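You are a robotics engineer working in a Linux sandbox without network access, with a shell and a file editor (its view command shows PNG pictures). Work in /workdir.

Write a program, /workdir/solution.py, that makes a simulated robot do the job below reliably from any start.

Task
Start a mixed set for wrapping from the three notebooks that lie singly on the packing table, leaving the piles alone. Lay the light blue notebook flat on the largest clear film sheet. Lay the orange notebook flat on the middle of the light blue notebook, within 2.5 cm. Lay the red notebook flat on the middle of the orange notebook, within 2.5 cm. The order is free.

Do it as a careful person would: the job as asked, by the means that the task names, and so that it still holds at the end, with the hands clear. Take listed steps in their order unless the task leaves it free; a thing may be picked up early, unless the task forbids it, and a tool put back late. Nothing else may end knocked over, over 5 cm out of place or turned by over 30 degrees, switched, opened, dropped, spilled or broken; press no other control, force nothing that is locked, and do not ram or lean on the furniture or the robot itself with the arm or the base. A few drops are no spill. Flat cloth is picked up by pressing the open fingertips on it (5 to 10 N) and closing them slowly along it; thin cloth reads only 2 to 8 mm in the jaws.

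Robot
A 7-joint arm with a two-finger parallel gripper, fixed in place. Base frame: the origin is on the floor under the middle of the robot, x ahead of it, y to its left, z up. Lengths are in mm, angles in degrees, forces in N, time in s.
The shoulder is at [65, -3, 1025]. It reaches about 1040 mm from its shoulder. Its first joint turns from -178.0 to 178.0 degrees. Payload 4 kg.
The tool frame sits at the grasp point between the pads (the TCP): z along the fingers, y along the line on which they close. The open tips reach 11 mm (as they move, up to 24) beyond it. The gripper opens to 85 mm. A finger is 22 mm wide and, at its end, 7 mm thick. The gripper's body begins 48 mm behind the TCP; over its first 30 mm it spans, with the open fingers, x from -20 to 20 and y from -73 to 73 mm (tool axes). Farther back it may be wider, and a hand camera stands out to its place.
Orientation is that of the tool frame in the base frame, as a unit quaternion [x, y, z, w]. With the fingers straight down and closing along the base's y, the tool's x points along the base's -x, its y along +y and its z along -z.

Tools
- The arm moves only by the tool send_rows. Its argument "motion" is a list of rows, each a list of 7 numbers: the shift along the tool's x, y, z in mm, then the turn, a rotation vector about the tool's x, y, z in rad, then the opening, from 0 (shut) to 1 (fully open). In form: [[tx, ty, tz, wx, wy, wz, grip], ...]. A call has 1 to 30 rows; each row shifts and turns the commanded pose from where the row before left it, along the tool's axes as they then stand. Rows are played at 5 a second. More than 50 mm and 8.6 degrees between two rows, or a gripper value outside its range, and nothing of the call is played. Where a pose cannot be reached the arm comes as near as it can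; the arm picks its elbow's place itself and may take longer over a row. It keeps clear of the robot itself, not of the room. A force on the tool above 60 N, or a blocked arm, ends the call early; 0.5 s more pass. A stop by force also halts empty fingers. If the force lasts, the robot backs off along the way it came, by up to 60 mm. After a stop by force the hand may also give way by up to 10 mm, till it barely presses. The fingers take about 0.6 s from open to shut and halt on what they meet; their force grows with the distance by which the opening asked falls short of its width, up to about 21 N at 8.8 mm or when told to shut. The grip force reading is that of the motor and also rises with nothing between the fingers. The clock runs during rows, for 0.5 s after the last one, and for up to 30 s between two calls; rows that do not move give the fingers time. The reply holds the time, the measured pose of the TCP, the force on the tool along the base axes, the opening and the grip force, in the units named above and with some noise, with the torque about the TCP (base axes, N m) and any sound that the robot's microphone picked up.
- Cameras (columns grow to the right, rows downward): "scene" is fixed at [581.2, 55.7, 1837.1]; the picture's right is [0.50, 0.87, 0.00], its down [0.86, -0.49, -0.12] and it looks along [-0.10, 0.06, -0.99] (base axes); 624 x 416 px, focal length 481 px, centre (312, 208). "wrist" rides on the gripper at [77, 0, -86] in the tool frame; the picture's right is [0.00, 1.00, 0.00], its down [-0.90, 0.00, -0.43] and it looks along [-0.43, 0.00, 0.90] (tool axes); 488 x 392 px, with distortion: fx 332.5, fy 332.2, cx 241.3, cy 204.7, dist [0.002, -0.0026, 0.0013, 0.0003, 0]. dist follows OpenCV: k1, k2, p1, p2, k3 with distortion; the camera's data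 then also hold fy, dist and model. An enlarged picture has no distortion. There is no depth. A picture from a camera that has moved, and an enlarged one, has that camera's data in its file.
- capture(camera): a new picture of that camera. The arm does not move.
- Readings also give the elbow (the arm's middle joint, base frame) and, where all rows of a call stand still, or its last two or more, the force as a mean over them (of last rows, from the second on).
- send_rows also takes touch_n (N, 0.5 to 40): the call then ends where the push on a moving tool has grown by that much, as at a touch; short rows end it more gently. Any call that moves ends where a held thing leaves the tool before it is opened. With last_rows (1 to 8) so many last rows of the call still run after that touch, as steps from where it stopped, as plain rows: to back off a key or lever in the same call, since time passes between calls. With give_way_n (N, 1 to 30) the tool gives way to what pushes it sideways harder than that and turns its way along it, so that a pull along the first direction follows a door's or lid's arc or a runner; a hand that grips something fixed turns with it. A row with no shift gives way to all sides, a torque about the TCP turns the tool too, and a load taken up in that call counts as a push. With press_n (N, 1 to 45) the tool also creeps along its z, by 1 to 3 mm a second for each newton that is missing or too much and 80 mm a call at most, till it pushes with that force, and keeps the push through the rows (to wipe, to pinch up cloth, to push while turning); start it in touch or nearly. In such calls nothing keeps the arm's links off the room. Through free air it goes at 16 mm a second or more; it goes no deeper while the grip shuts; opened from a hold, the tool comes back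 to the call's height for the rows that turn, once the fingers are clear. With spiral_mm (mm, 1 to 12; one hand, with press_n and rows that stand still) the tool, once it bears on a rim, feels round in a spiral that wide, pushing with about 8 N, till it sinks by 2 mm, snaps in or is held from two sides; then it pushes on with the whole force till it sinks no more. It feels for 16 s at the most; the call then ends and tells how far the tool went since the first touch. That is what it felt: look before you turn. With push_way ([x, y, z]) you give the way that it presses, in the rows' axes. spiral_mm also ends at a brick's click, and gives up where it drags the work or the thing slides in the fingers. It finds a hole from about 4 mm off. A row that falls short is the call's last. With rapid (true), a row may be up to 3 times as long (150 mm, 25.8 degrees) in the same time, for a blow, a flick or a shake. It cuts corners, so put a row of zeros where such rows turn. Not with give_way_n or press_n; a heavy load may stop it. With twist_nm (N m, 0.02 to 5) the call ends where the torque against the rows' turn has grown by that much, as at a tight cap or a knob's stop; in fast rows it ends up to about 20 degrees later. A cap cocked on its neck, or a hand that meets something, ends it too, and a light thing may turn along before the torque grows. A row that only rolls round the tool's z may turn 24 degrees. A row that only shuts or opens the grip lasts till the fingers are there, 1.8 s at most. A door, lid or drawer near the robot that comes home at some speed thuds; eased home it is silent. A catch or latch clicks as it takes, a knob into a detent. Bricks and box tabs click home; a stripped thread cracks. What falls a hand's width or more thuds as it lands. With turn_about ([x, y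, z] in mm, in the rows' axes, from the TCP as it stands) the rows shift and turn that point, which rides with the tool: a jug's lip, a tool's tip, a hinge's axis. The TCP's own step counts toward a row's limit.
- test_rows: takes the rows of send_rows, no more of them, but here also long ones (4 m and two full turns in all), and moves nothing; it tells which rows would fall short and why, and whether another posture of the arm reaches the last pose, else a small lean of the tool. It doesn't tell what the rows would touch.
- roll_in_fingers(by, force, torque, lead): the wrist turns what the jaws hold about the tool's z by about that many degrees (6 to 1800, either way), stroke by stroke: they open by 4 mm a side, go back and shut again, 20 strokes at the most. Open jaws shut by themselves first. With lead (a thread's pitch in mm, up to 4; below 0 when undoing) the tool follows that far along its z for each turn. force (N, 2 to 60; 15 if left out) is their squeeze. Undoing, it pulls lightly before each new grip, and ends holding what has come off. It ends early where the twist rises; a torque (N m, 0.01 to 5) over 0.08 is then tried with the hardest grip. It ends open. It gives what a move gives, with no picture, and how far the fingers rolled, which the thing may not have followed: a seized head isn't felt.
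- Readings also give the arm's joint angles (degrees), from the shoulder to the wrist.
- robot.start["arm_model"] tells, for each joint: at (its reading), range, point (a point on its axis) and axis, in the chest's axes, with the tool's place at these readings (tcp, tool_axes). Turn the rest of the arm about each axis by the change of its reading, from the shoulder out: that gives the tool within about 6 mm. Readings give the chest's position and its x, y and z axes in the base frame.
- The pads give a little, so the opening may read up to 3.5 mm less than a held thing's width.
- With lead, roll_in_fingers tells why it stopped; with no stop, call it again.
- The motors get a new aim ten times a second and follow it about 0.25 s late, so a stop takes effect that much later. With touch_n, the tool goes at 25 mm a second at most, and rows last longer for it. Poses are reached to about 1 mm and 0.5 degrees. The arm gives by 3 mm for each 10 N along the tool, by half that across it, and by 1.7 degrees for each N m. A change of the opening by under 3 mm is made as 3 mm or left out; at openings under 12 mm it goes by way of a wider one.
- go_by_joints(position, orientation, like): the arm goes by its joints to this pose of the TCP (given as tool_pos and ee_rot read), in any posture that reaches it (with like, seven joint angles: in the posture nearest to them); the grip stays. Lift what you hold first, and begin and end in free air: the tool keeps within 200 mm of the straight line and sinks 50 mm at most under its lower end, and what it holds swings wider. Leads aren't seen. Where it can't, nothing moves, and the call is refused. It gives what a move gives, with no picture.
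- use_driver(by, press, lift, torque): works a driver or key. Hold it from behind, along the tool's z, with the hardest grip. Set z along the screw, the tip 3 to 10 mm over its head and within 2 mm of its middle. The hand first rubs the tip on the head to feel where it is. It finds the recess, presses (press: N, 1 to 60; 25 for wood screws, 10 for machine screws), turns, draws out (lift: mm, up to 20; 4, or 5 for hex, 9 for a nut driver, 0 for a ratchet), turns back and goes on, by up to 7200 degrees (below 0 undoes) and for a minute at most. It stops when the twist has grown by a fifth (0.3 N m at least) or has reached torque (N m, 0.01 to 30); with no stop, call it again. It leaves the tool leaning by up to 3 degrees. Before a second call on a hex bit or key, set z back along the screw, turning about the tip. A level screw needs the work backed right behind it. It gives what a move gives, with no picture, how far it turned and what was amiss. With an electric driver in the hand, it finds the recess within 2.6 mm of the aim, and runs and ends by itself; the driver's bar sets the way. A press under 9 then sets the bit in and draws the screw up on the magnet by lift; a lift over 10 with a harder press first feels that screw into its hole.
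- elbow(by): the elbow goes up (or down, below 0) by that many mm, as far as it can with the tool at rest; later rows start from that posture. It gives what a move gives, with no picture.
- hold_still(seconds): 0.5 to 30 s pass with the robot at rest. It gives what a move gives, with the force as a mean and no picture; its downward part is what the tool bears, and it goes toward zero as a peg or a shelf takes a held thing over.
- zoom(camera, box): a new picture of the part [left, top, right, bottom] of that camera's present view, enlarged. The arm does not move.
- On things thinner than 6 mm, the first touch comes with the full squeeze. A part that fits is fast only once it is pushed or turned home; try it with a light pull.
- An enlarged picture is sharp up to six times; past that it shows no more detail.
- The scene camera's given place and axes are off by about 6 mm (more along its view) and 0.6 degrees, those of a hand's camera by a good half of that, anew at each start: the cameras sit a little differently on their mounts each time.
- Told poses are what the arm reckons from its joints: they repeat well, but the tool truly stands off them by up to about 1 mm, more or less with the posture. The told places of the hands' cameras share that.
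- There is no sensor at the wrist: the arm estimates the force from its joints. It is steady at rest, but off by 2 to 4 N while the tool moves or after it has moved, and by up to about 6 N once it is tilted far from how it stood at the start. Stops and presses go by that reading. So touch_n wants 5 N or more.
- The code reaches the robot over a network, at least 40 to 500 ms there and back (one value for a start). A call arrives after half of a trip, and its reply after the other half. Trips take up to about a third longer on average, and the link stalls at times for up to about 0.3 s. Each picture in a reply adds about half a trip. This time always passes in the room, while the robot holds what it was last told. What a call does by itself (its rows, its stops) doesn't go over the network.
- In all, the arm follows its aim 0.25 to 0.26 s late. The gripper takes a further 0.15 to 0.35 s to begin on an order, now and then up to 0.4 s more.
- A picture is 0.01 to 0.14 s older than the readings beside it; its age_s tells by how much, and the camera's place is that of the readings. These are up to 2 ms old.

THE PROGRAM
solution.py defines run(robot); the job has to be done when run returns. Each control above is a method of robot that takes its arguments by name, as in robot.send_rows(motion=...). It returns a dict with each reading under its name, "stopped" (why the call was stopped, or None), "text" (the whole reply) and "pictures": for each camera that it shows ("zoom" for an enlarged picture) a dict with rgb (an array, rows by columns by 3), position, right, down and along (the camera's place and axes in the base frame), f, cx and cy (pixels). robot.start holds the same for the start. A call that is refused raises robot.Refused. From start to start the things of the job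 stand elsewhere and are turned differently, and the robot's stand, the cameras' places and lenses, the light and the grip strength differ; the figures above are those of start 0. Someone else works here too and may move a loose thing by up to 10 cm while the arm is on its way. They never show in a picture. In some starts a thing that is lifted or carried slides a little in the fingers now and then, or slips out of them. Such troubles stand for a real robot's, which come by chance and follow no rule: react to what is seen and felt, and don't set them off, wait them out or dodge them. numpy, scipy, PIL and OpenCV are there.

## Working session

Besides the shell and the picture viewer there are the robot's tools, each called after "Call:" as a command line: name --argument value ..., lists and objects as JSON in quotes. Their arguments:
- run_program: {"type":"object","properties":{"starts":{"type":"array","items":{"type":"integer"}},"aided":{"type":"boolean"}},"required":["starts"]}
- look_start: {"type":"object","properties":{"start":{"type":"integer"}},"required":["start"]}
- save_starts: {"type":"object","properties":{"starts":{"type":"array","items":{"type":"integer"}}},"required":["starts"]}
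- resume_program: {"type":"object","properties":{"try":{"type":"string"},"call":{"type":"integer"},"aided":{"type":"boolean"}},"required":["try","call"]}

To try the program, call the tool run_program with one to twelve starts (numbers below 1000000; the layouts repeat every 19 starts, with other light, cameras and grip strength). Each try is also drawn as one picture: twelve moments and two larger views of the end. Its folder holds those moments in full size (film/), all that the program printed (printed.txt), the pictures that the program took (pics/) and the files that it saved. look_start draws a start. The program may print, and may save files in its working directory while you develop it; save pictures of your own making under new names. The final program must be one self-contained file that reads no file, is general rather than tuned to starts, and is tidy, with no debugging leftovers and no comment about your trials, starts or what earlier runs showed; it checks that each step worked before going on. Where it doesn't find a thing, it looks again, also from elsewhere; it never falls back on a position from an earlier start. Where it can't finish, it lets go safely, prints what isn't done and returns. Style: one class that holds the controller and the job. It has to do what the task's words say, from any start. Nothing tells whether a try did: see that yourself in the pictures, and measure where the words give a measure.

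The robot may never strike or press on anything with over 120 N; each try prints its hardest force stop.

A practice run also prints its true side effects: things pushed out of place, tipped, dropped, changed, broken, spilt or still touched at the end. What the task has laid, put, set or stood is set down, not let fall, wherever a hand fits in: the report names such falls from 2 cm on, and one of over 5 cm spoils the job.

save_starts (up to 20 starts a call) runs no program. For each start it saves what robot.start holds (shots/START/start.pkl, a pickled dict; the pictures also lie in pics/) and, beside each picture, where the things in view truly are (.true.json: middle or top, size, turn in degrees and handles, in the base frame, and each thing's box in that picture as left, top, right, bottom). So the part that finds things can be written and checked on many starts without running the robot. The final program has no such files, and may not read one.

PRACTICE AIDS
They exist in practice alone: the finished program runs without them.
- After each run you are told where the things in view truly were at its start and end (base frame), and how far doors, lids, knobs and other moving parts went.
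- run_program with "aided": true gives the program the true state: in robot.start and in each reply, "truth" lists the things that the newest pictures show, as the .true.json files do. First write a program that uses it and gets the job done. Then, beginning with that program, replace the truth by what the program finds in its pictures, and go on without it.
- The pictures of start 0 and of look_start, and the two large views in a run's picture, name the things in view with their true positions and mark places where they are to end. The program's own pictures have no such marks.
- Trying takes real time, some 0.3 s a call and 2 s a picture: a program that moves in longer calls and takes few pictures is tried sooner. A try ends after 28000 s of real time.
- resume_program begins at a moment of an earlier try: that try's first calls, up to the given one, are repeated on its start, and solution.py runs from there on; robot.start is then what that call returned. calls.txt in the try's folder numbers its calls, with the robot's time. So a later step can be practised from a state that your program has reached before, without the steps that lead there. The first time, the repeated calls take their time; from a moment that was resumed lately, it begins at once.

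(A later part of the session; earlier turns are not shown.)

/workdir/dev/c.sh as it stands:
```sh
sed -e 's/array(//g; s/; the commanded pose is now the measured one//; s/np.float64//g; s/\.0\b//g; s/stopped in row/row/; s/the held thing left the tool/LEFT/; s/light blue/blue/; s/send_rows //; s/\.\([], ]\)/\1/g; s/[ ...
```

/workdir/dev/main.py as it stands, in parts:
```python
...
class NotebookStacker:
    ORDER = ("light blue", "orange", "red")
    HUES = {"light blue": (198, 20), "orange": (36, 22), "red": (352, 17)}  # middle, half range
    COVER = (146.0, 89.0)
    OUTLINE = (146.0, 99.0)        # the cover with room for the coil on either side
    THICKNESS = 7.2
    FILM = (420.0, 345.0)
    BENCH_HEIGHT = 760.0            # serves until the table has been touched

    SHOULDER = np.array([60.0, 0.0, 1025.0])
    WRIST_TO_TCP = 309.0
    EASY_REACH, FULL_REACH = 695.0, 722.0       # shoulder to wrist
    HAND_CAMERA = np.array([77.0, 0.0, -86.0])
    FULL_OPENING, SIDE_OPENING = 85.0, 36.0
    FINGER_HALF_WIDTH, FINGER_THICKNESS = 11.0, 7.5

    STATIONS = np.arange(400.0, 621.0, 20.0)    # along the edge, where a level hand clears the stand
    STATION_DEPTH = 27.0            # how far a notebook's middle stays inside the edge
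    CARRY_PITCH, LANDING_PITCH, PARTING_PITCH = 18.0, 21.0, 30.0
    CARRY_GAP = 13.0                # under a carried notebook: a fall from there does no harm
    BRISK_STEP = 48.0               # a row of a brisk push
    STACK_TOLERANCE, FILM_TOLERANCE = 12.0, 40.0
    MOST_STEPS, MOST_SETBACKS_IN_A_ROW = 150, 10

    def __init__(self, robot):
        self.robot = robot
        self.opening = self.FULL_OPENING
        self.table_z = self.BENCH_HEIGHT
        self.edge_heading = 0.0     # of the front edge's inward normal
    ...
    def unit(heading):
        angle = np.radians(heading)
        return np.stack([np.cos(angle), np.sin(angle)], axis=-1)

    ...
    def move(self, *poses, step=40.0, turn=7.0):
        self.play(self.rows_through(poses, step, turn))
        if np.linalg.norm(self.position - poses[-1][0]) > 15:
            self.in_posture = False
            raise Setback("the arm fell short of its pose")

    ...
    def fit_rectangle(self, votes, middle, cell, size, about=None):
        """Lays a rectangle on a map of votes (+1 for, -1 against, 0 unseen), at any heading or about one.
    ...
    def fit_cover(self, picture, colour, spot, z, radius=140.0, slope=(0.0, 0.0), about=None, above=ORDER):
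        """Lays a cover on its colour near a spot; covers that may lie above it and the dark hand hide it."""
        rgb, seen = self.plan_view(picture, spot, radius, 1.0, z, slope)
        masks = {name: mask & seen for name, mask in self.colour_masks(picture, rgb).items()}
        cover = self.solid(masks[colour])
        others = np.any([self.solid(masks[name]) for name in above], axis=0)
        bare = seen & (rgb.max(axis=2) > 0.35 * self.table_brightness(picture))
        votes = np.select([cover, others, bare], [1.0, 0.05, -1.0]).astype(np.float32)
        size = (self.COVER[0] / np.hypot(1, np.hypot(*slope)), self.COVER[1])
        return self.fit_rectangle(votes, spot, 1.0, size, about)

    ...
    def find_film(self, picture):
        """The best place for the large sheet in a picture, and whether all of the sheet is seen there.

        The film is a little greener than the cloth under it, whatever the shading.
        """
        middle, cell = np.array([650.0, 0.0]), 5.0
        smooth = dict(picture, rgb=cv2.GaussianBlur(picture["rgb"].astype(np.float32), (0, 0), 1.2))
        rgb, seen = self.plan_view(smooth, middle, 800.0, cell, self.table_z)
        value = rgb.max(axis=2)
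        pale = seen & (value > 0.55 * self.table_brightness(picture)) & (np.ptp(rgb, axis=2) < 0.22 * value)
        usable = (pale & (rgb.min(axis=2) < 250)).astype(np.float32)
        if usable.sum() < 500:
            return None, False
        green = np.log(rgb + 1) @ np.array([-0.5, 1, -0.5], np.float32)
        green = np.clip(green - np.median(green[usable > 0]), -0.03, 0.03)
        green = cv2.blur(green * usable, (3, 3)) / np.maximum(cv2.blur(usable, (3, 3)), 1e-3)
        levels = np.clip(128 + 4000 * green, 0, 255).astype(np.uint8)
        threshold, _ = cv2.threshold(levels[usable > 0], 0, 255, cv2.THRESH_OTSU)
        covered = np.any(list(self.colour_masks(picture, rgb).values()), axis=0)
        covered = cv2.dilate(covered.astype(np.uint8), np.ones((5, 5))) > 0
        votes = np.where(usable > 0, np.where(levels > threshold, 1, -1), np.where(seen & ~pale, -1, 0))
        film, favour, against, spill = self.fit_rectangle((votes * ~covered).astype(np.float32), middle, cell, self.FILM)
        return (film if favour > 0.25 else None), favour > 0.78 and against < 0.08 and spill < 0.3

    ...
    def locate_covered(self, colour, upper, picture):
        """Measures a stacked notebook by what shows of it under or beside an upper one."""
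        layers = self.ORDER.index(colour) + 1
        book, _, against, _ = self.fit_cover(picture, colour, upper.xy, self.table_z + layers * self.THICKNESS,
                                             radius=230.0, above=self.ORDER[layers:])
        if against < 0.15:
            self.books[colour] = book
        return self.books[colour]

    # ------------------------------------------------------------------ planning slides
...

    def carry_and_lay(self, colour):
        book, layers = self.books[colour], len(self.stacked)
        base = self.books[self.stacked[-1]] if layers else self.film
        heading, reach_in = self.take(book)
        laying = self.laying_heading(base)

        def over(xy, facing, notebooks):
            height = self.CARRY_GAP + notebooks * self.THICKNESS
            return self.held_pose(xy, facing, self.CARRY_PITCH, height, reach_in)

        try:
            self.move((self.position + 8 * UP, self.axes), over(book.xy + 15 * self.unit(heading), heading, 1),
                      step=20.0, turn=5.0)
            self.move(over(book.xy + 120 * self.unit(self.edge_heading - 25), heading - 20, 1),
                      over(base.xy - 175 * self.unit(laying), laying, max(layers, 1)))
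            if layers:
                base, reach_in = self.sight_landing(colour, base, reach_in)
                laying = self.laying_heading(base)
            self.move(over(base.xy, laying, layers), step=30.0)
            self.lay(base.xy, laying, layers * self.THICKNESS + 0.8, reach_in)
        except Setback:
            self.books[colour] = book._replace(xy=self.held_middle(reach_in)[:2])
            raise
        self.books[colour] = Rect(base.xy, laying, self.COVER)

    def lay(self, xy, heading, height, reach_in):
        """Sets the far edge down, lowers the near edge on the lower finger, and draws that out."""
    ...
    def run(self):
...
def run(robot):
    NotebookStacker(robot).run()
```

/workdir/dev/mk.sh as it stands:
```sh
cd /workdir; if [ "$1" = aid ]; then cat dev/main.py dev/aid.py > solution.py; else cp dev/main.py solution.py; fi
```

Call:
run_program --starts '[76,77,78,79,80,81,83,90,91,92,93,94]' --aided true

```text
start 76: the program ran to its end; ended at 354 s after 224 calls; force stops 0; side effects: none; picture: runs/026_start76/film.png
truly, at the start (base frame, mm): light blue notebook middle [562.0, 105.0, 763.0], turned 170.0 degrees; wrapping film middle [625.0, -208.0, 760.0], its own corners [[422.0, -28.0, 760.0], [487.0, -442.0, 760.0], [828.0, -389.0, 760.0], [763.0, 26.0, 760.0]], 100% lying open; orange notebook middle [662.0, 342.0, 764.0], turned -90.0 degrees; red notebook middle [645.0, 590.0, 764.0], turned -90.0 degrees; cover of the light blue notebook middle [558.0, 106.0, 767.0], turned to -0.0 degrees (shut 0.0, open 170.0); coil offcut middle [888.0, 122.0, 761.0], turned -90.0 degrees
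truly, at the end (base frame, mm): light blue notebook middle [625.0, -213.0, 764.0], turned 9.0 degrees; wrapping film middle [625.0, -208.0, 760.0], its own corners [[423.0, -27.0, 760.0], [487.0, -442.0, 760.0], [828.0, -389.0, 760.0], [764.0, 26.0, 760.0]], 100% lying open; orange notebook middle [629.0, -209.0, 771.0], turned -172.0 degrees; red notebook middle [628.0, -209.0, 778.0], turned -172.0 degrees
truly, parts that move: cover of the light blue notebook turns from 0 (shut) to 170 (open) degrees: -0 at the start, -0 to -0 on the way, -0 at the end; tape roll turns from 0 (shut) to 360 (open) degrees: -0 at the start, -0 to -0 on the way, -0 at the end
setback: the notebook left the fingers
setback: the notebook left the fingers
The notebooks are stacked on the film.

start 77: the program ran to its end; ended at 254 s after 119 calls; force stops 0; side effects: none; picture: runs/026_start77/film.png
truly, at the start (base frame, mm): light blue notebook middle [478.0, 137.0, 763.0], turned 69.0 degrees; wrapping film middle [575.0, -208.0, 760.0], its own corners [[372.0, -28.0, 760.0], [437.0, -442.0, 760.0], [778.0, -389.0, 760.0], [713.0, 26.0, 760.0]], 100% lying open; orange notebook middle [399.0, 315.0, 764.0], turned -90.0 degrees; red notebook middle [686.0, 404.0, 764.0], turned -90.0 degrees; cover of the light blue notebook middle [479.0, 141.0, 767.0], turned to -0.0 degrees (shut 0.0, open 170.0); tape dispenser middle [674.0, -521.0, 828.0], turned -82.0 degrees
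truly, at the end (base frame, mm): light blue notebook middle [574.0, -216.0, 764.0], turned 9.0 degrees; wrapping film middle [576.0, -209.0, 760.0], its own corners [[374.0, -27.0, 760.0], [436.0, -442.0, 760.0], [778.0, -391.0, 760.0], [715.0, 24.0, 760.0]], 100% lying open; orange notebook middle [581.0, -220.0, 771.0], turned -171.0 degrees; red notebook middle [581.0, -226.0, 778.0], turned -170.0 degrees
truly, parts that move: cover of the light blue notebook turns from 0 (shut) to 170 (open) degrees: -0 at the start, -0 to -0 on the way, -0 at the end; tape roll turns from 0 (shut) to 360 (open) degrees: -0 at the start, -0 to -0 on the way, -0 at the end
The notebooks are stacked on the film.

start 78: the program ran to its end; ended at 223 s after 141 calls; force stops 0; side effects: none; picture: runs/026_start78/film.png
truly, at the start (base frame, mm): light blue notebook middle [677.0, 90.0, 763.0], turned -142.0 degrees; wrapping film middle [675.0, -158.0, 760.0], its own corners [[472.0, 22.0, 760.0], [537.0, -393.0, 760.0], [878.0, -339.0, 760.0], [813.0, 76.0, 760.0]], 100% lying open; orange notebook middle [625.0, 308.0, 764.0], turned -90.0 degrees; red notebook middle [522.0, 559.0, 764.0], turned -90.0 degrees; cover of the light blue notebook middle [674.0, 87.0, 767.0], turned to -0.0 degrees (shut 0.0, open 170.0)
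truly, at the end (base frame, mm): light blue notebook middle [682.0, -161.0, 764.0], turned -171.0 degrees; wrapping film middle [676.0, -158.0, 760.0], its own corners [[473.0, 23.0, 760.0], [539.0, -392.0, 760.0], [879.0, -338.0, 760.0], [814.0, 77.0, 760.0]], 100% lying open; orange notebook middle [682.0, -170.0, 771.0], turned -172.0 degrees; red notebook middle [684.0, -176.0, 778.0], turned -172.0 degrees
truly, parts that move: cover of the light blue notebook turns from 0 (shut) to 170 (open) degrees: -0 at the start, -0 to -0 on the way, -0 at the end; tape roll turns from 0 (shut) to 360 (open) degrees: -0 at the start, -0 to -0 on the way, -0 at the end
The notebooks are stacked on the film.

start 79: the program ran to its end; ended at 207 s after 138 calls; force stops 0; side effects: none; picture: runs/026_start79/film.png
truly, at the start (base frame, mm): light blue notebook middle [514.0, 39.0, 763.0], turned 14.0 degrees; wrapping film middle [675.0, -208.0, 760.0], its own corners [[472.0, -28.0, 760.0], [537.0, -443.0, 760.0], [878.0, -389.0, 760.0], [813.0, 26.0, 760.0]], 100% lying open; orange notebook middle [765.0, 175.0, 764.0], turned -90.0 degrees; red notebook middle [625.0, 602.0, 764.0], turned -90.0 degrees; cover of the light blue notebook middle [518.0, 40.0, 767.0], turned to -0.0 degrees (shut 0.0, open 170.0)
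truly, at the end (base frame, mm): light blue notebook middle [674.0, -218.0, 764.0], turned 10.0 degrees; wrapping film middle [674.0, -211.0, 760.0], its own corners [[469.0, -33.0, 760.0], [539.0, -447.0, 760.0], [880.0, -388.0, 760.0], [809.0, 26.0, 760.0]], 100% lying open; orange notebook middle [687.0, -219.0, 771.0], turned -170.0 degrees; red notebook middle [688.0, -221.0, 778.0], turned -171.0 degrees
truly, parts that move: cover of the light blue notebook turns from 0 (shut) to 170 (open) degrees: -0 at the start, -0 to -0 on the way, -0 at the end; tape roll turns from 0 (shut) to 360 (open) degrees: -0 at the start, -0 to -0 on the way, -0 at the end
The notebooks are stacked on the film.

start 80: the program ran to its end; ended at 189 s after 119 calls; force stops 0; side effects: none; picture: runs/026_start80/film.png
truly, at the start (base frame, mm): light blue notebook middle [731.0, 275.0, 763.0], turned -80.0 degrees; wrapping film middle [675.0, -208.0, 760.0], its own corners [[472.0, -28.0, 760.0], [537.0, -443.0, 760.0], [878.0, -389.0, 760.0], [813.0, 26.0, 760.0]], 100% lying open; orange notebook middle [595.0, 125.0, 764.0], turned -90.0 degrees; red notebook middle [516.0, 392.0, 764.0], turned -90.0 degrees; cover of the light blue notebook middle [732.0, 271.0, 767.0], turned to -0.0 degrees (shut 0.0, open 170.0)
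truly, at the end (base frame, mm): wrapping film middle [675.0, -210.0, 760.0], its own corners [[472.0, -29.0, 760.0], [537.0, -444.0, 760.0], [878.0, -391.0, 760.0], [813.0, 24.0, 760.0]], 100% lying open; orange notebook middle [680.0, -216.0, 771.0], turned -171.0 degrees; red notebook middle [681.0, -222.0, 778.0], turned -171.0 degrees
truly, parts that move: cover of the light blue notebook turns from 0 (shut) to 170 (open) degrees: -0 at the start, -0 to -0 on the way, -0 at the end; tape roll turns from 0 (shut) to 360 (open) degrees: -0 at the start, -0 to -0 on the way, -0 at the end
The notebooks are stacked on the film.

start 81: the program ran to its end; ended at 274 s after 137 calls; force stops 0; side effects: none; picture: runs/026_start81/film.png
truly, at the start (base frame, mm): light blue notebook middle [492.0, 127.0, 763.0], turned 99.0 degrees; wrapping film middle [625.0, -258.0, 760.0], its own corners [[422.0, -78.0, 760.0], [487.0, -492.0, 760.0], [828.0, -439.0, 760.0], [763.0, -24.0, 760.0]], 100% lying open; orange notebook middle [672.0, 239.0, 764.0], turned -90.0 degrees; red notebook middle [687.0, 404.0, 764.0], turned -90.0 degrees; cover of the light blue notebook middle [491.0, 131.0, 767.0], turned to -0.0 degrees (shut 0.0, open 170.0)
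truly, at the end (base frame, mm): light blue notebook middle [624.0, -258.0, 764.0], turned 9.0 degrees; wrapping film middle [625.0, -258.0, 760.0], its own corners [[422.0, -78.0, 760.0], [487.0, -493.0, 760.0], [828.0, -439.0, 760.0], [763.0, -24.0, 760.0]], 100% lying open; orange notebook middle [634.0, -266.0, 771.0], turned -171.0 degrees; red notebook middle [632.0, -262.0, 778.0], turned -171.0 degrees
truly, parts that move: cover of the light blue notebook turns from 0 (shut) to 170 (open) degrees: -0 at the start, -0 to -0 on the way, -0 at the end; tape roll turns from 0 (shut) to 360 (open) degrees: -0 at the start, -0 to -0 on the way, -0 at the end
setback: the light blue notebook was no longer under the fingers
The notebooks are stacked on the film.

start 83: the program ran to its end; ended at 218 s after 119 calls; force stops 0; side effects: none; picture: runs/026_start83/film.png
truly, at the start (base frame, mm): light blue notebook middle [631.0, 142.0, 763.0], turned -172.0 degrees; wrapping film middle [625.0, -208.0, 760.0], its own corners [[422.0, -28.0, 760.0], [487.0, -442.0, 760.0], [828.0, -389.0, 760.0], [763.0, 26.0, 760.0]], 100% lying open; orange notebook middle [454.0, 306.0, 764.0], turned -90.0 degrees; red notebook middle [637.0, 405.0, 764.0], turned -90.0 degrees; cover of the light blue notebook middle [627.0, 141.0, 767.0], turned to -0.0 degrees (shut 0.0, open 170.0)
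truly, at the end (base frame, mm): light blue notebook middle [631.0, -215.0, 764.0], turned -171.0 degrees; wrapping film middle [625.0, -209.0, 760.0], its own corners [[422.0, -28.0, 760.0], [487.0, -443.0, 760.0], [828.0, -390.0, 760.0], [763.0, 25.0, 760.0]], 100% lying open; orange notebook middle [630.0, -211.0, 771.0], turned -171.0 degrees; red notebook middle [629.0, -214.0, 778.0], turned -172.0 degrees
truly, parts that move: cover of the light blue notebook turns from 0 (shut) to 170 (open) degrees: -0 at the start, -0 to -0 on the way, -0 at the end; tape roll turns from 0 (shut) to 360 (open) degrees: -0 at the start, -0 to -0 on the way, -0 at the end
The notebooks are stacked on the film.

start 90: the program ran to its end; ended at 240 s after 121 calls; force stops 0; side effects: none; picture: runs/026_start90/film.png
truly, at the start (base frame, mm): light blue notebook middle [602.0, 137.0, 763.0], turned -65.0 degrees; wrapping film middle [625.0, -208.0, 760.0], its own corners [[422.0, -28.0, 760.0], [487.0, -442.0, 760.0], [828.0, -389.0, 760.0], [763.0, 26.0, 760.0]], 100% lying open; orange notebook middle [441.0, 285.0, 764.0], turned -90.0 degrees; red notebook middle [512.0, 654.0, 764.0], turned -90.0 degrees; cover of the light blue notebook middle [604.0, 134.0, 767.0], turned to -0.0 degrees (shut 0.0, open 170.0)
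truly, at the end (base frame, mm): wrapping film middle [625.0, -208.0, 760.0], its own corners [[421.0, -28.0, 760.0], [487.0, -442.0, 760.0], [828.0, -388.0, 760.0], [762.0, 27.0, 760.0]], 100% lying open; orange notebook middle [629.0, -205.0, 771.0], turned -171.0 degrees; red notebook middle [633.0, -199.0, 778.0], turned -171.0 degrees
truly, parts that move: cover of the light blue notebook turns from 0 (shut) to 170 (open) degrees: -0 at the start, -0 to -0 on the way, -0 at the end; tape roll turns from 0 (shut) to 360 (open) degrees: -0 at the start, -0 to -0 on the way, -0 at the end
The notebooks are stacked on the film.

start 91: the program ran to its end; ended at 172 s after 105 calls; force stops 0; side effects: none; picture: runs/026_start91/film.png
truly, at the start (base frame, mm): light blue notebook middle [730.0, 275.0, 763.0], turned -151.0 degrees; wrapping film middle [625.0, -158.0, 760.0], its own corners [[422.0, 22.0, 760.0], [487.0, -392.0, 760.0], [828.0, -339.0, 760.0], [763.0, 76.0, 760.0]], 100% lying open; orange notebook middle [497.0, 100.0, 764.0], turned -90.0 degrees; red notebook middle [545.0, 666.0, 764.0], turned -90.0 degrees; cover of the light blue notebook middle [727.0, 273.0, 767.0], turned to -0.0 degrees (shut 0.0, open 170.0)
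truly, at the end (base frame, mm): light blue notebook middle [628.0, -165.0, 764.0], turned -170.0 degrees; wrapping film middle [625.0, -159.0, 760.0], its own corners [[421.0, 21.0, 760.0], [488.0, -394.0, 760.0], [829.0, -339.0, 760.0], [762.0, 76.0, 760.0]], 100% lying open; orange notebook middle [626.0, -168.0, 771.0], turned -170.0 degrees; red notebook middle [628.0, -172.0, 778.0], turned -171.0 degrees
truly, parts that move: cover of the light blue notebook turns from 0 (shut) to 170 (open) degrees: -0 at the start, -0 to -0 on the way, -0 at the end; tape roll turns from 0 (shut) to 360 (open) degrees: -0 at the start, -0 to -0 on the way, -0 at the end
The notebooks are stacked on the film.

start 92: the program ran to its end; ended at 282 s after 168 calls; force stops 0; side effects: none; picture: runs/026_start92/film.png
truly, at the start (base frame, mm): light blue notebook middle [722.0, 37.0, 763.0], turned 41.0 degrees; wrapping film middle [725.0, -208.0, 760.0], its own corners [[522.0, -28.0, 760.0], [587.0, -442.0, 760.0], [928.0, -388.0, 760.0], [863.0, 26.0, 760.0]], 100% lying open; orange notebook middle [802.0, 329.0, 764.0], turned -90.0 degrees; red notebook middle [769.0, 497.0, 764.0], turned -90.0 degrees
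truly, at the end (base frame, mm): light blue notebook middle [726.0, -212.0, 764.0], turned 9.0 degrees; wrapping film middle [725.0, -206.0, 760.0], its own corners [[522.0, -26.0, 760.0], [588.0, -441.0, 760.0], [928.0, -387.0, 760.0], [863.0, 28.0, 760.0]], 100% lying open; orange notebook middle [732.0, -209.0, 771.0], turned -171.0 degrees; red notebook middle [731.0, -212.0, 778.0], turned -170.0 degrees
truly, parts that move: cover of the light blue notebook turns from 0 (shut) to 170 (open) degrees: -0 at the start, -0 to -0 on the way, -0 at the end; tape roll turns from 0 (shut) to 360 (open) degrees: -0 at the start, -0 to -0 on the way, -0 at the end
setback: the grip missed the notebook
The notebooks are stacked on the film.

start 93: the program ran to its end; ended at 407 s after 263 calls; force stops 0; side effects: none; picture: runs/026_start93/film.png
truly, at the start (base frame, mm): light blue notebook middle [647.0, 157.0, 763.0], turned -88.0 degrees; wrapping film middle [675.0, -258.0, 760.0], its own corners [[472.0, -78.0, 760.0], [537.0, -493.0, 760.0], [878.0, -439.0, 760.0], [813.0, -24.0, 760.0]], 100% lying open; orange notebook middle [582.0, 309.0, 764.0], turned -90.0 degrees; red notebook middle [706.0, 430.0, 764.0], turned -90.0 degrees; cover of the light blue notebook middle [647.0, 153.0, 767.0], turned to -0.0 degrees (shut 0.0, open 170.0)
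truly, at the end (base frame, mm): light blue notebook middle [677.0, -264.0, 764.0], turned -171.0 degrees; wrapping film middle [675.0, -259.0, 760.0], its own corners [[471.0, -78.0, 760.0], [538.0, -493.0, 760.0], [878.0, -439.0, 760.0], [812.0, -24.0, 760.0]], 100% lying open; orange notebook middle [674.0, -271.0, 771.0], turned -171.0 degrees; red notebook middle [675.0, -276.0, 778.0], turned -171.0 degrees
truly, parts that move: cover of the light blue notebook turns from 0 (shut) to 170 (open) degrees: -0 at the start, -0 to -0 on the way, -0 at the end; tape roll turns from 0 (shut) to 360 (open) degrees: -0 at the start, -0 to -0 on the way, -0 at the end
setback: the notebook left the fingers
setback: the notebook left the fingers
setback: the notebook left the fingers
setback: the notebook left the fingers
The notebooks are stacked on the film.

start 94: the program ran to its end; ended at 335 s after 193 calls; force stops 0; side effects: none; picture: runs/026_start94/film.png
truly, at the start (base frame, mm): light blue notebook middle [774.0, 147.0, 763.0], turned -29.0 degrees; wrapping film middle [675.0, -208.0, 760.0], its own corners [[472.0, -28.0, 760.0], [537.0, -443.0, 760.0], [878.0, -389.0, 760.0], [813.0, 26.0, 760.0]], 100% lying open; orange notebook middle [521.0, 328.0, 764.0], turned -90.0 degrees; red notebook middle [550.0, 616.0, 764.0], turned -90.0 degrees
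truly, at the end (base frame, mm): light blue notebook middle [683.0, -220.0, 764.0], turned -172.0 degrees; wrapping film middle [675.0, -208.0, 760.0], its own corners [[472.0, -27.0, 760.0], [537.0, -442.0, 760.0], [878.0, -388.0, 760.0], [813.0, 26.0, 760.0]], 100% lying open; orange notebook middle [681.0, -223.0, 771.0], turned -172.0 degrees; red notebook middle [680.0, -221.0, 778.0], turned -173.0 degrees
truly, parts that move: cover of the light blue notebook turns from 0 (shut) to 170 (open) degrees: -0 at the start, -0 to -0 on the way, -0 at the end; tape roll turns from 0 (shut) to 360 (open) degrees: -0 at the start, -0 to -0 on the way, -0 at the end
setback: the orange notebook was no longer under the fingers
setback: the notebook left the fingers
setback: the notebook left the fingers
The notebooks are stacked on the film.
```

```bash
cd /workdir; sh dev/c.sh runs/026_start92/log.txt; echo; sh dev/c.sh runs/026_start93/log.txt
```

```text
8 locate_edge 0 483
13 locate_film 726 -210 99.5 725 -208 760
17 locate orange 803 326 0 802 329 764 -90 0
20 locate red 771 494 0 769 497 764 -90 0
24 locate blue 725 38 132 722 37 763 41 0
32 touch_down 761.2 lean 10 w 50
37 push blue 132 80
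42 locate blue 671 97 132 668 96 763 41 0
50 touch_down 760.1 lean 0 w 46
58 drag blue 671 97 132 591 248 156 510 400 180 46 760.1
61 locate blue 514 398 -1 513 396 763 89 0
76 take FAILED Setbackthe grip missed the notebook
85 locate blue 564 337 0 562 335 763 90 0
90 touch_down 760.3 lean 0 w 46
94 STOP row 3: LEFT 557.9 399.1 797.7 46.1 1.7 0.2 -1.6
94 drag blue 564 337 0 537 369 0 510 400 0 46 760.2
98 locate blue 512 399 0 511 397 763 90 0
108 take 0 36 7.2 99.7 87.1 28.2 100.1 84.5 61.3 -93.2
115 in hand 0 -1 61 expected z 62 yaw 0 7.2
123 lay 726 -210 -80 26 71.9 24.9 63.5 41.5 62.5 -31.8
127 locate blue 731 -217 100 727 -217 764 9 0
130 locate_film 727 -211 98.5 725 -208 760
135 locate orange 803 325 0 802 329 764 -90 0
141 touch_down 760.6 lean 30 w 42
150 drag orange 803 325 0 603 360 0 510 440 0 42 760.3
154 locate orange 515 440 1 514 444 764 -90 0
163 take 1 33 7.2 97.2 86.1 25.4 93.3 84.5 65 -86.9
169 sight_landing 731 -217 33 -> 730 -219 33 727 -217 764 9 0
171 in hand 4 -2 64 expected z 65 yaw 0 7.2
180 lay 730 -219 -80 24.4 70.8 23.3 63.8 43.5 62.4 -31.7
183 locate orange 734 -233 100 736 -232 771 -171 0
183 locate_covered blue 731 -217 100 727 -217 764 9 0
191 push orange 100 16 1
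195 locate orange 730 -216 100 733 -214 771 -171 0
195 locate_covered blue 730 -216 100 727 -215 764 9 0
198 locate_film 727 -211 98.5 725 -208 760
203 locate red 771 494 0 769 497 764 -90 0
210 touch_down 760.4 lean 32 w 49
218 drag red 771 494 0 640 487 0 510 480 0 49 760.4
222 locate red 580 486 0 579 489 764 -90 0
228 touch_down 760.4 lean 22 w 50
234 push red 180 70
237 locate red 510 487 0 509 490 764 -90 0
246 take 0 35 7.2 96.8 86.8 25.6 82.7 79 66.2 -75.7
252 sight_landing 730 -216 35 -> 729 -217 35 733 -214 771 -171 0
254 in hand 5 -1 62 expected z 62 yaw 0 7.2
262 lay 729 -217 -80 23.8 70 21.7 63.6 44.7 63.8 -31.4
266 locate red 732 -227 100 735 -227 778 -170 0
266 locate_covered orange 730 -215 100 733 -214 771 -171 0
274 push red 100 13 2
278 locate red 729 -213 100 731 -212 778 -170 0
278 locate_covered orange 729 -212 100 732 -209 771 -171 0
278 locate_covered blue 728 -213 100 726 -212 764 9 0
282 locate_film 726 -210 99.5 725 -206 760

8 locate_edge -0.5 428
13 locate_film 674 -259 98.5 675 -258 760
17 locate orange 581 308 0 582 309 764 -90 0
19 locate red 706 430 0 706 430 764 -90 0
22 locate blue 647 156 2 647 157 763 -88 0
28 touch_down 759.5 lean 0 w 42
36 drag orange 581 308 0 520 295 0 523 535 0 42 759.5
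39 locate orange 523 535 0 524 536 764 -90 0
43 locate blue 647 156 1 647 157 763 -88 0
50 touch_down 759.4 lean 0 w 46
57 drag blue 647 156 1 553 276 0 458 396 0 46 759.5
60 locate blue 462 394 0 462 395 763 -89 0
70 take 0 35 7.2 102.5 85.5 21.8 102 81.6 67.4 -93.5
77 in hand 1 1 63 expected z 62 yaw 0 7.2
85 lay 674 -259 -82 24.9 67 25.3 78.8 47.5 53.9 -39.5
88 locate blue 674 -264 98 677 -265 764 -171 0
91 locate_film 674 -259 98.5 675 -258 760
97 locate orange 522 535 0 524 536 764 -90 0
104 touch_down 759.4 lean 22 w 50
108 push orange 180 63
111 locate orange 457 536 0 459 537 764 -90 0
120 take -0 36 7.2 94.3 86.5 13 71.6 81.1 79.6 -66.6
125 sight_landing 674 -264 36 -> 672 -264 35 677 -265 764 -171 0
128 in hand 0 0 64 expected z 63 yaw 0 7.2
135 lay 672 -264 -82 20.4 64.7 17.3 79.7 55.8 57.7 -44
139 locate orange 671 -270 98 674 -271 771 -171 0
139 locate_covered blue 671 -270 98 677 -265 764 -171 0
142 locate_film 674 -259 98.5 675 -258 760
148 locate red 705 428 0 706 430 764 -90 0
154 touch_down 759.4 lean 23 w 42
161 drag red 705 428 0 582 452 0 459 476 0 42 759.4
166 locate red 528 463 0 529 464 764 -90 0
173 touch_down 759.3 lean 9 w 50
179 push red 180 70
183 locate red 456 463 0 457 465 764 -90 0
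192 take -0 36 7.2 93.6 83.5 10.1 87.9 85.4 80.5 -80.6
194 STOP row 10: LEFT 579.6 185.4 829.1 0 -3.9 0.6 -1.2
202 locate red 637 193 146 639 193 764 -124 0
208 touch_down 759.3 lean 0 w 46
215 drag red 637 193 146 548 294 162 458 396 180 46 759.4
218 locate red 469 394 10 470 395 764 -80 0
223 touch_down 759.3 lean 0 w 46
227 drag red 469 394 10 464 415 5 459 436 0 46 759.4
230 locate red 460 435 0 461 437 764 -90 0
239 take 0 36 7.2 97.8 83.9 16.2 94.8 83.8 74 -86.7
241 STOP row 11: LEFT 595.7 115.2 829.5 0 -2.6 0.3 -0.2
249 locate red 648 105 132 650 106 764 -137 0
255 touch_down 759.4 lean 0 w 46
263 drag red 648 105 132 553 251 156 458 396 180 46 759.4
265 locate red 463 392 4 464 394 764 -85 0
274 take 4 32 7.2 99.1 84.8 16.9 106.9 90.3 72.9 -101.1
276 STOP row 13: LEFT 618.2 13.4 832 0 -3.5 -1.3 0.1
284 locate red 652 -4 126 654 -5 764 -144 0
290 touch_down 760.3 lean 0 w 50
294 push red 126 70
298 locate red 608 53 126 611 53 764 -144 0
304 touch_down 759.6 lean 0 w 46
312 drag red 608 53 126 533 225 152 458 396 180 46 759.4
315 locate red 478 389 13 479 391 764 -77 0
321 touch_down 759.4 lean 0 w 46
325 drag red 478 389 13 468 413 6 459 436 0 46 759.4
328 locate red 459 437 0 461 438 764 -90 0
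337 take 0 36 7.2 101.4 85.1 21.2 94.4 80 69.4 -85.7
338 STOP row 12: LEFT 596.5 105.4 829.6 0 -2.6 -2.3 0.6
347 locate red 647 103 134 649 103 764 -136 0
353 touch_down 759.5 lean 0 w 46
361 drag red 647 103 134 553 249 156 458 396 180 46 759.4
364 locate red 469 390 14 469 391 764 -76 0
369 touch_down 759.2 lean 0 w 46
373 drag red 469 390 14 464 413 7 459 436 0 46 759.4
376 locate red 458 436 0 460 437 764 -89 0
385 take 0 36 7.2 102.1 85.2 21.9 94.6 79.2 68.7 -85.6
390 sight_landing 671 -270 36 -> 673 -270 35 674 -271 771 -171 0
393 in hand 2 0 63 expected z 62 yaw 0 7.2
400 lay 673 -270 -82 24 65 25.4 80.1 48.5 53.1 -39
404 locate red 673 -274 98 675 -276 778 -171 0
404 locate_covered orange 673 -274 98 674 -271 771 -171 0
404 locate_covered blue 673 -278 99 677 -264 764 -171 0
406 locate_film 674 -259 98.5 675 -259 760
```

View /workdir/runs/026_start92/film.png

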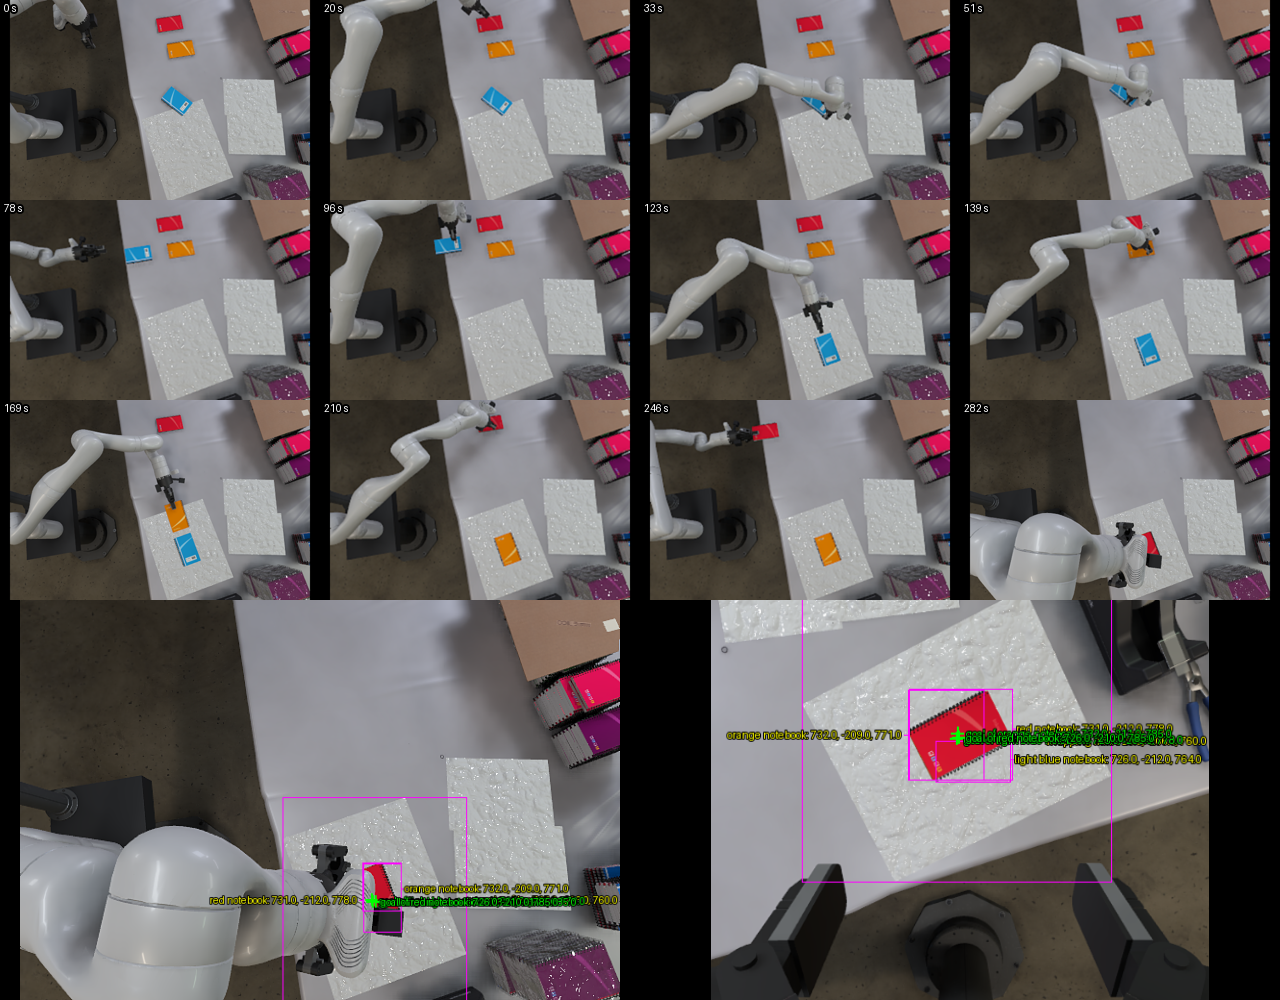

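```bash
cd /workdir && awk 'length>120{print FILENAME": "FNR": "length}' dev/main.py; awk 'length>115' dev/main.py | wc -l; python -m pyflakes dev/main.py 2>&1 | head; python - <<'E'
import re
s=open('dev/main.py').read()
for n in sorted(set(re.findall(r'\b[A-Z][A-Z_]{2,}\b',s))):
    c=len(re.findall(r'\b'+n+r'\b',s))
    if c<2 and not n.startswith(('MORPH','COLOR','BORDER','INTER','RETR','CHAIN','THRESH','CC_')): print('unused const',n)
for n in re.findall(r'def (\w+)',s):
    if len(re.findall(r'\b'+n+r'\b',s))<2: print('unused def',n)
E
sh dev/c.sh runs/026_start76/log.txt | tail -45
```

```text
dev/main.py: 365: 121
8
python3.13: No module named pyflakes
unused def __init__
153 locate_film 628 -211 99 625 -208 760
158 locate red 647 588 0 645 590 764 -90 0
163 touch_down 760.2 lean 32 w 35
170 drag red 647 588 0 529 534 0 412 480 0 35 760
173 locate red 416 483 0 415 484 764 -90 0
183 take -0 34 7.2 97.4 83.6 8.5 84.2 81.3 83 -76.7
184 STOP row 10: LEFT 533 228.5 830.5 0 -0.9 -1.9 -2.1
194 locate red 598 230 143 598 232 764 -127 0
200 touch_down 760 lean 0 w 46
207 drag red 598 230 143 505 315 162 412 400 180 46 760
211 locate red 428 386 -1 426 388 764 -91 0
216 touch_down 760 lean 0 w 50
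220 push red 180 16
223 locate red 412 385 1 411 387 764 -90 0
232 take 1 37 7.2 100.2 83.3 9.4 104.2 82.9 79.8 -95.9
234 STOP row 12: LEFT 579 44.6 832.2 0 -1.4 -2.4 -1.3
240 locate red 612 12 122 613 13 764 -147 0
246 touch_down 760.9 lean 0 w 50
253 push red 122 100
258 locate red 557 97 122 558 98 764 -148 0
264 touch_down 760.1 lean 0 w 46
273 drag red 557 97 122 484 249 151 412 400 180 46 760
276 locate red 434 399 18 431 401 764 -72 0
281 touch_down 759.7 lean 0 w 46
286 drag red 434 399 18 423 429 9 412 460 0 46 760
289 locate red 412 463 1 411 464 764 -90 0
300 take 1 37 7.2 101.6 83.6 13.5 90.2 79.2 77.9 -81.5
305 sight_landing 626 -208 37 -> 626 -211 37 629 -208 771 -171 0
307 in hand 2 -1 63 expected z 61 yaw 0 7.2
314 lay 626 -211 -80 29.1 61.1 19.5 89.1 53 57 -48.5
318 locate red 628 -221 98 629 -220 778 -171 0
318 locate_covered orange 626 -206 99 628 -207 771 -171 0
326 push red 98 15 2
330 locate red 625 -199 99 626 -199 778 -171 0
330 locate_covered orange 627 -210 99 628 -207 771 -171 0
330 locate_covered blue 623 -195 98 624 -213 764 9 0
337 push orange 99 16 1
340 locate red 625 -186 98 626 -186 778 -172 0
340 locate_covered orange 625 -193 98 628 -191 771 -171 0
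340 locate_covered blue 629 -207 98 624 -205 764 9 0
348 push orange 278 14 1
351 locate red 627 -210 98 628 -209 778 -172 0
351 locate_covered orange 626 -211 98 629 -209 771 -172 0
351 locate_covered blue 626 -215 98 625 -213 764 9 0
354 locate_film 629 -210 98 625 -208 760
```

```bash
cd /workdir && python - <<'E'
import glob,re,subprocess,numpy as np
out=[]
for f in sorted(glob.glob('runs/02[56]_*/log.txt')):
    L=subprocess.run(['sh','dev/c.sh',f],capture_output=True,text=True).stdout.splitlines()
    row=[]
    for i,l in enumerate(L):
        p=l.split()
        if p[1]=='lay' and p[2]!='FAILED':
            x,y,h=map(float,p[2:5])
            hand=L[i-1].split()
            for m in L[i+1:i+4]:
                q=m.split()
                if q[1]=='locate':
                    d=np.array([float(q[3])-x,float(q[4])-y]); u=np.array([np.cos(np.radians(h)),np.sin(np.radians(h))])
                    a,b=d@u,d@[-u[1],u[0]]
                    row.append(f"{q[2][0]}:{a:5.1f},{b:5.1f} (exp{hand[8]} is{hand[5]})"); out.append((q[2],a,b)); break
    print(f[5:16],' | '.join(row))
for c in('blue','orange','red'):
    v=np.array([o[1:] for o in out if o[0]==c]); print(c,np.median(v,0).round(1),v.std(0).round(1))
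E
```

```text
025_start55 b:  7.1,  0.0 (exp64 is68) | o: 13.2,  0.2 (exp61 is70) | r: 18.8, -3.0 (exp61 is73)
025_start66 b: 11.2,  0.3 (exp64 is66) | o: 20.1, -0.8 (exp62 is69) | r: 18.1, -0.5 (exp61 is68)
026_start76 b:  5.1,  0.2 (exp61 is64) | o: 10.2,  0.4 (exp61 is65) | r: 10.2,  0.2 (exp61 is63)
026_start77 b:  7.1,  0.0 (exp62 is60) | o:  4.0, -0.6 (exp64 is59) | r:  5.4,  2.3 (exp70 is66)
026_start78 b:  3.4,  2.6 (exp64 is61) | o:  7.2,  1.0 (exp63 is60) | r:  4.5,  3.4 (exp62 is58)
026_start79 b:  6.3,  0.9 (exp61 is59) | o:  4.3,  1.3 (exp66 is61) | r:  3.1,  0.5 (exp66 is60)
026_start80 b: 10.0, -0.6 (exp68 is72) | o: -0.2, -1.0 (exp64 is67) | r:  5.9, -0.8 (exp64 is65)
026_start81 b:  6.3,  0.9 (exp62 is66) | o:  6.9, -1.1 (exp61 is67) | r:  7.7, -2.2 (exp61 is66)
026_start83 b:  8.2,  0.9 (exp64 is63) | o: -5.0,  0.7 (exp64 is60) | r:  3.1,  0.6 (exp64 is60)
026_start90 b:  5.9, -0.9 (exp61 is61) | o: 10.9, -1.7 (exp62 is62) | r: 14.0, -1.2 (exp63 is63)
026_start91 b:  6.1, -0.1 (exp63 is69) | o:  1.6, -2.3 (exp73 is75) | r:  4.1,  0.3 (exp66 is68)
026_start92 b:  7.8,  3.7 (exp62 is61) | o: 14.5,  1.5 (exp65 is64) | r: 10.4,  1.2 (exp62 is62)
026_start93 b:  5.0, -0.7 (exp62 is63) | o:  5.8, -1.8 (exp63 is64) | r:  4.0, -0.6 (exp62 is63)
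026_start94 b: 10.3,  1.6 (exp61 is70) | o:  4.2,  1.4 (exp64 is62) | r: 10.0, -0.4 (exp62 is67)
blue [6.7 0.2] [2.1 1.2]
orange [ 6.4 -0.2] [6.2 1.2]
red [ 6.8 -0.1] [5.1 1.6]
```

```bash
cd /workdir && cp dev/main.py dev/main_026.py && python - <<'E'
s=open('dev/main.py').read()
def rep(a,b):
    global s
    assert s.count(a)==1,a
    s=s.replace(a,b)
rep('''        film, favour, against, spill = self.fit_rectangle((votes * ~covered).astype(np.float32), middle, cell, self.FILM)
''','''        votes = (votes * ~covered).astype(np.float32)
        film, favour, against, spill = self.fit_rectangle(votes, middle, cell, self.FILM)
''')
rep('''        book, _, against, _ = self.fit_cover(picture, colour, upper.xy, self.table_z + layers * self.THICKNESS,
                                             radius=230.0, above=self.ORDER[layers:])
        if against < 0.15:
            self.books[colour] = book
        return self.books[colour]
''','''        book, favour, against, _ = self.fit_cover(picture, colour, upper.xy, self.table_z + layers * self.THICKNESS,
                                                  radius=230.0, above=self.ORDER[layers:])
        shows = favour > self.HIDDEN_VOTE + 0.01
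        if shows and against < 0.15:
            self.books[colour] = book
        elif not shows and np.linalg.norm(self.books[colour].xy - upper.xy) < 130:
            self.books[colour] = upper
        return self.books[colour]
''')
rep('''        """Measures a stacked notebook by what shows of it under or beside an upper one."""
''','''        """Measures a stacked notebook by what shows of it; if nothing does, it is right under the upper one."""
''')
rep('''[1.0, 0.05, -1.0]''','''[1.0, self.HIDDEN_VOTE, -1.0]''')
rep('''    COVER = (146.0, 89.0)
''','''    HIDDEN_VOTE = 0.05              # in a fit, for a place where another notebook may hide the one sought
    COVER = (146.0, 89.0)
''')
rep('''    OUTLINE = (146.0, 99.0)        # the cover''','''    OUTLINE = (146.0, 99.0)         # the cover''')
rep('''    CARRY_GAP = 13.0                # under a carried notebook: a fall from there does no harm
''','''    CARRY_GAP = 13.0                # under the far edge of a carried notebook
    LAYING_CREEP = 6.0              # a notebook runs on by this much while it is laid down
''')
rep('''            self.move(over(base.xy, laying, layers), step=30.0)
            self.lay(base.xy, laying, layers * self.THICKNESS + 0.8, reach_in)
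''','''            aim = base.xy - self.LAYING_CREEP * self.unit(laying)
            self.move(over(aim, laying, layers), step=30.0)
            self.lay(aim, laying, layers * self.THICKNESS + 0.8, reach_in)
''')
rep('''    def carry_and_lay(self, colour):
''','''    def carry_and_lay(self, colour):
        """Takes a notebook that overhangs the edge and lays it on the film or on the stack."""
''')
open('dev/main.py','w').write(s)
E
awk 'length>120{print FILENAME": "FNR": "length}' dev/main.py; sh dev/mk.sh aid; python -c "import ast;ast.parse(open('solution.py').read())"
```

```text
(no output)
```

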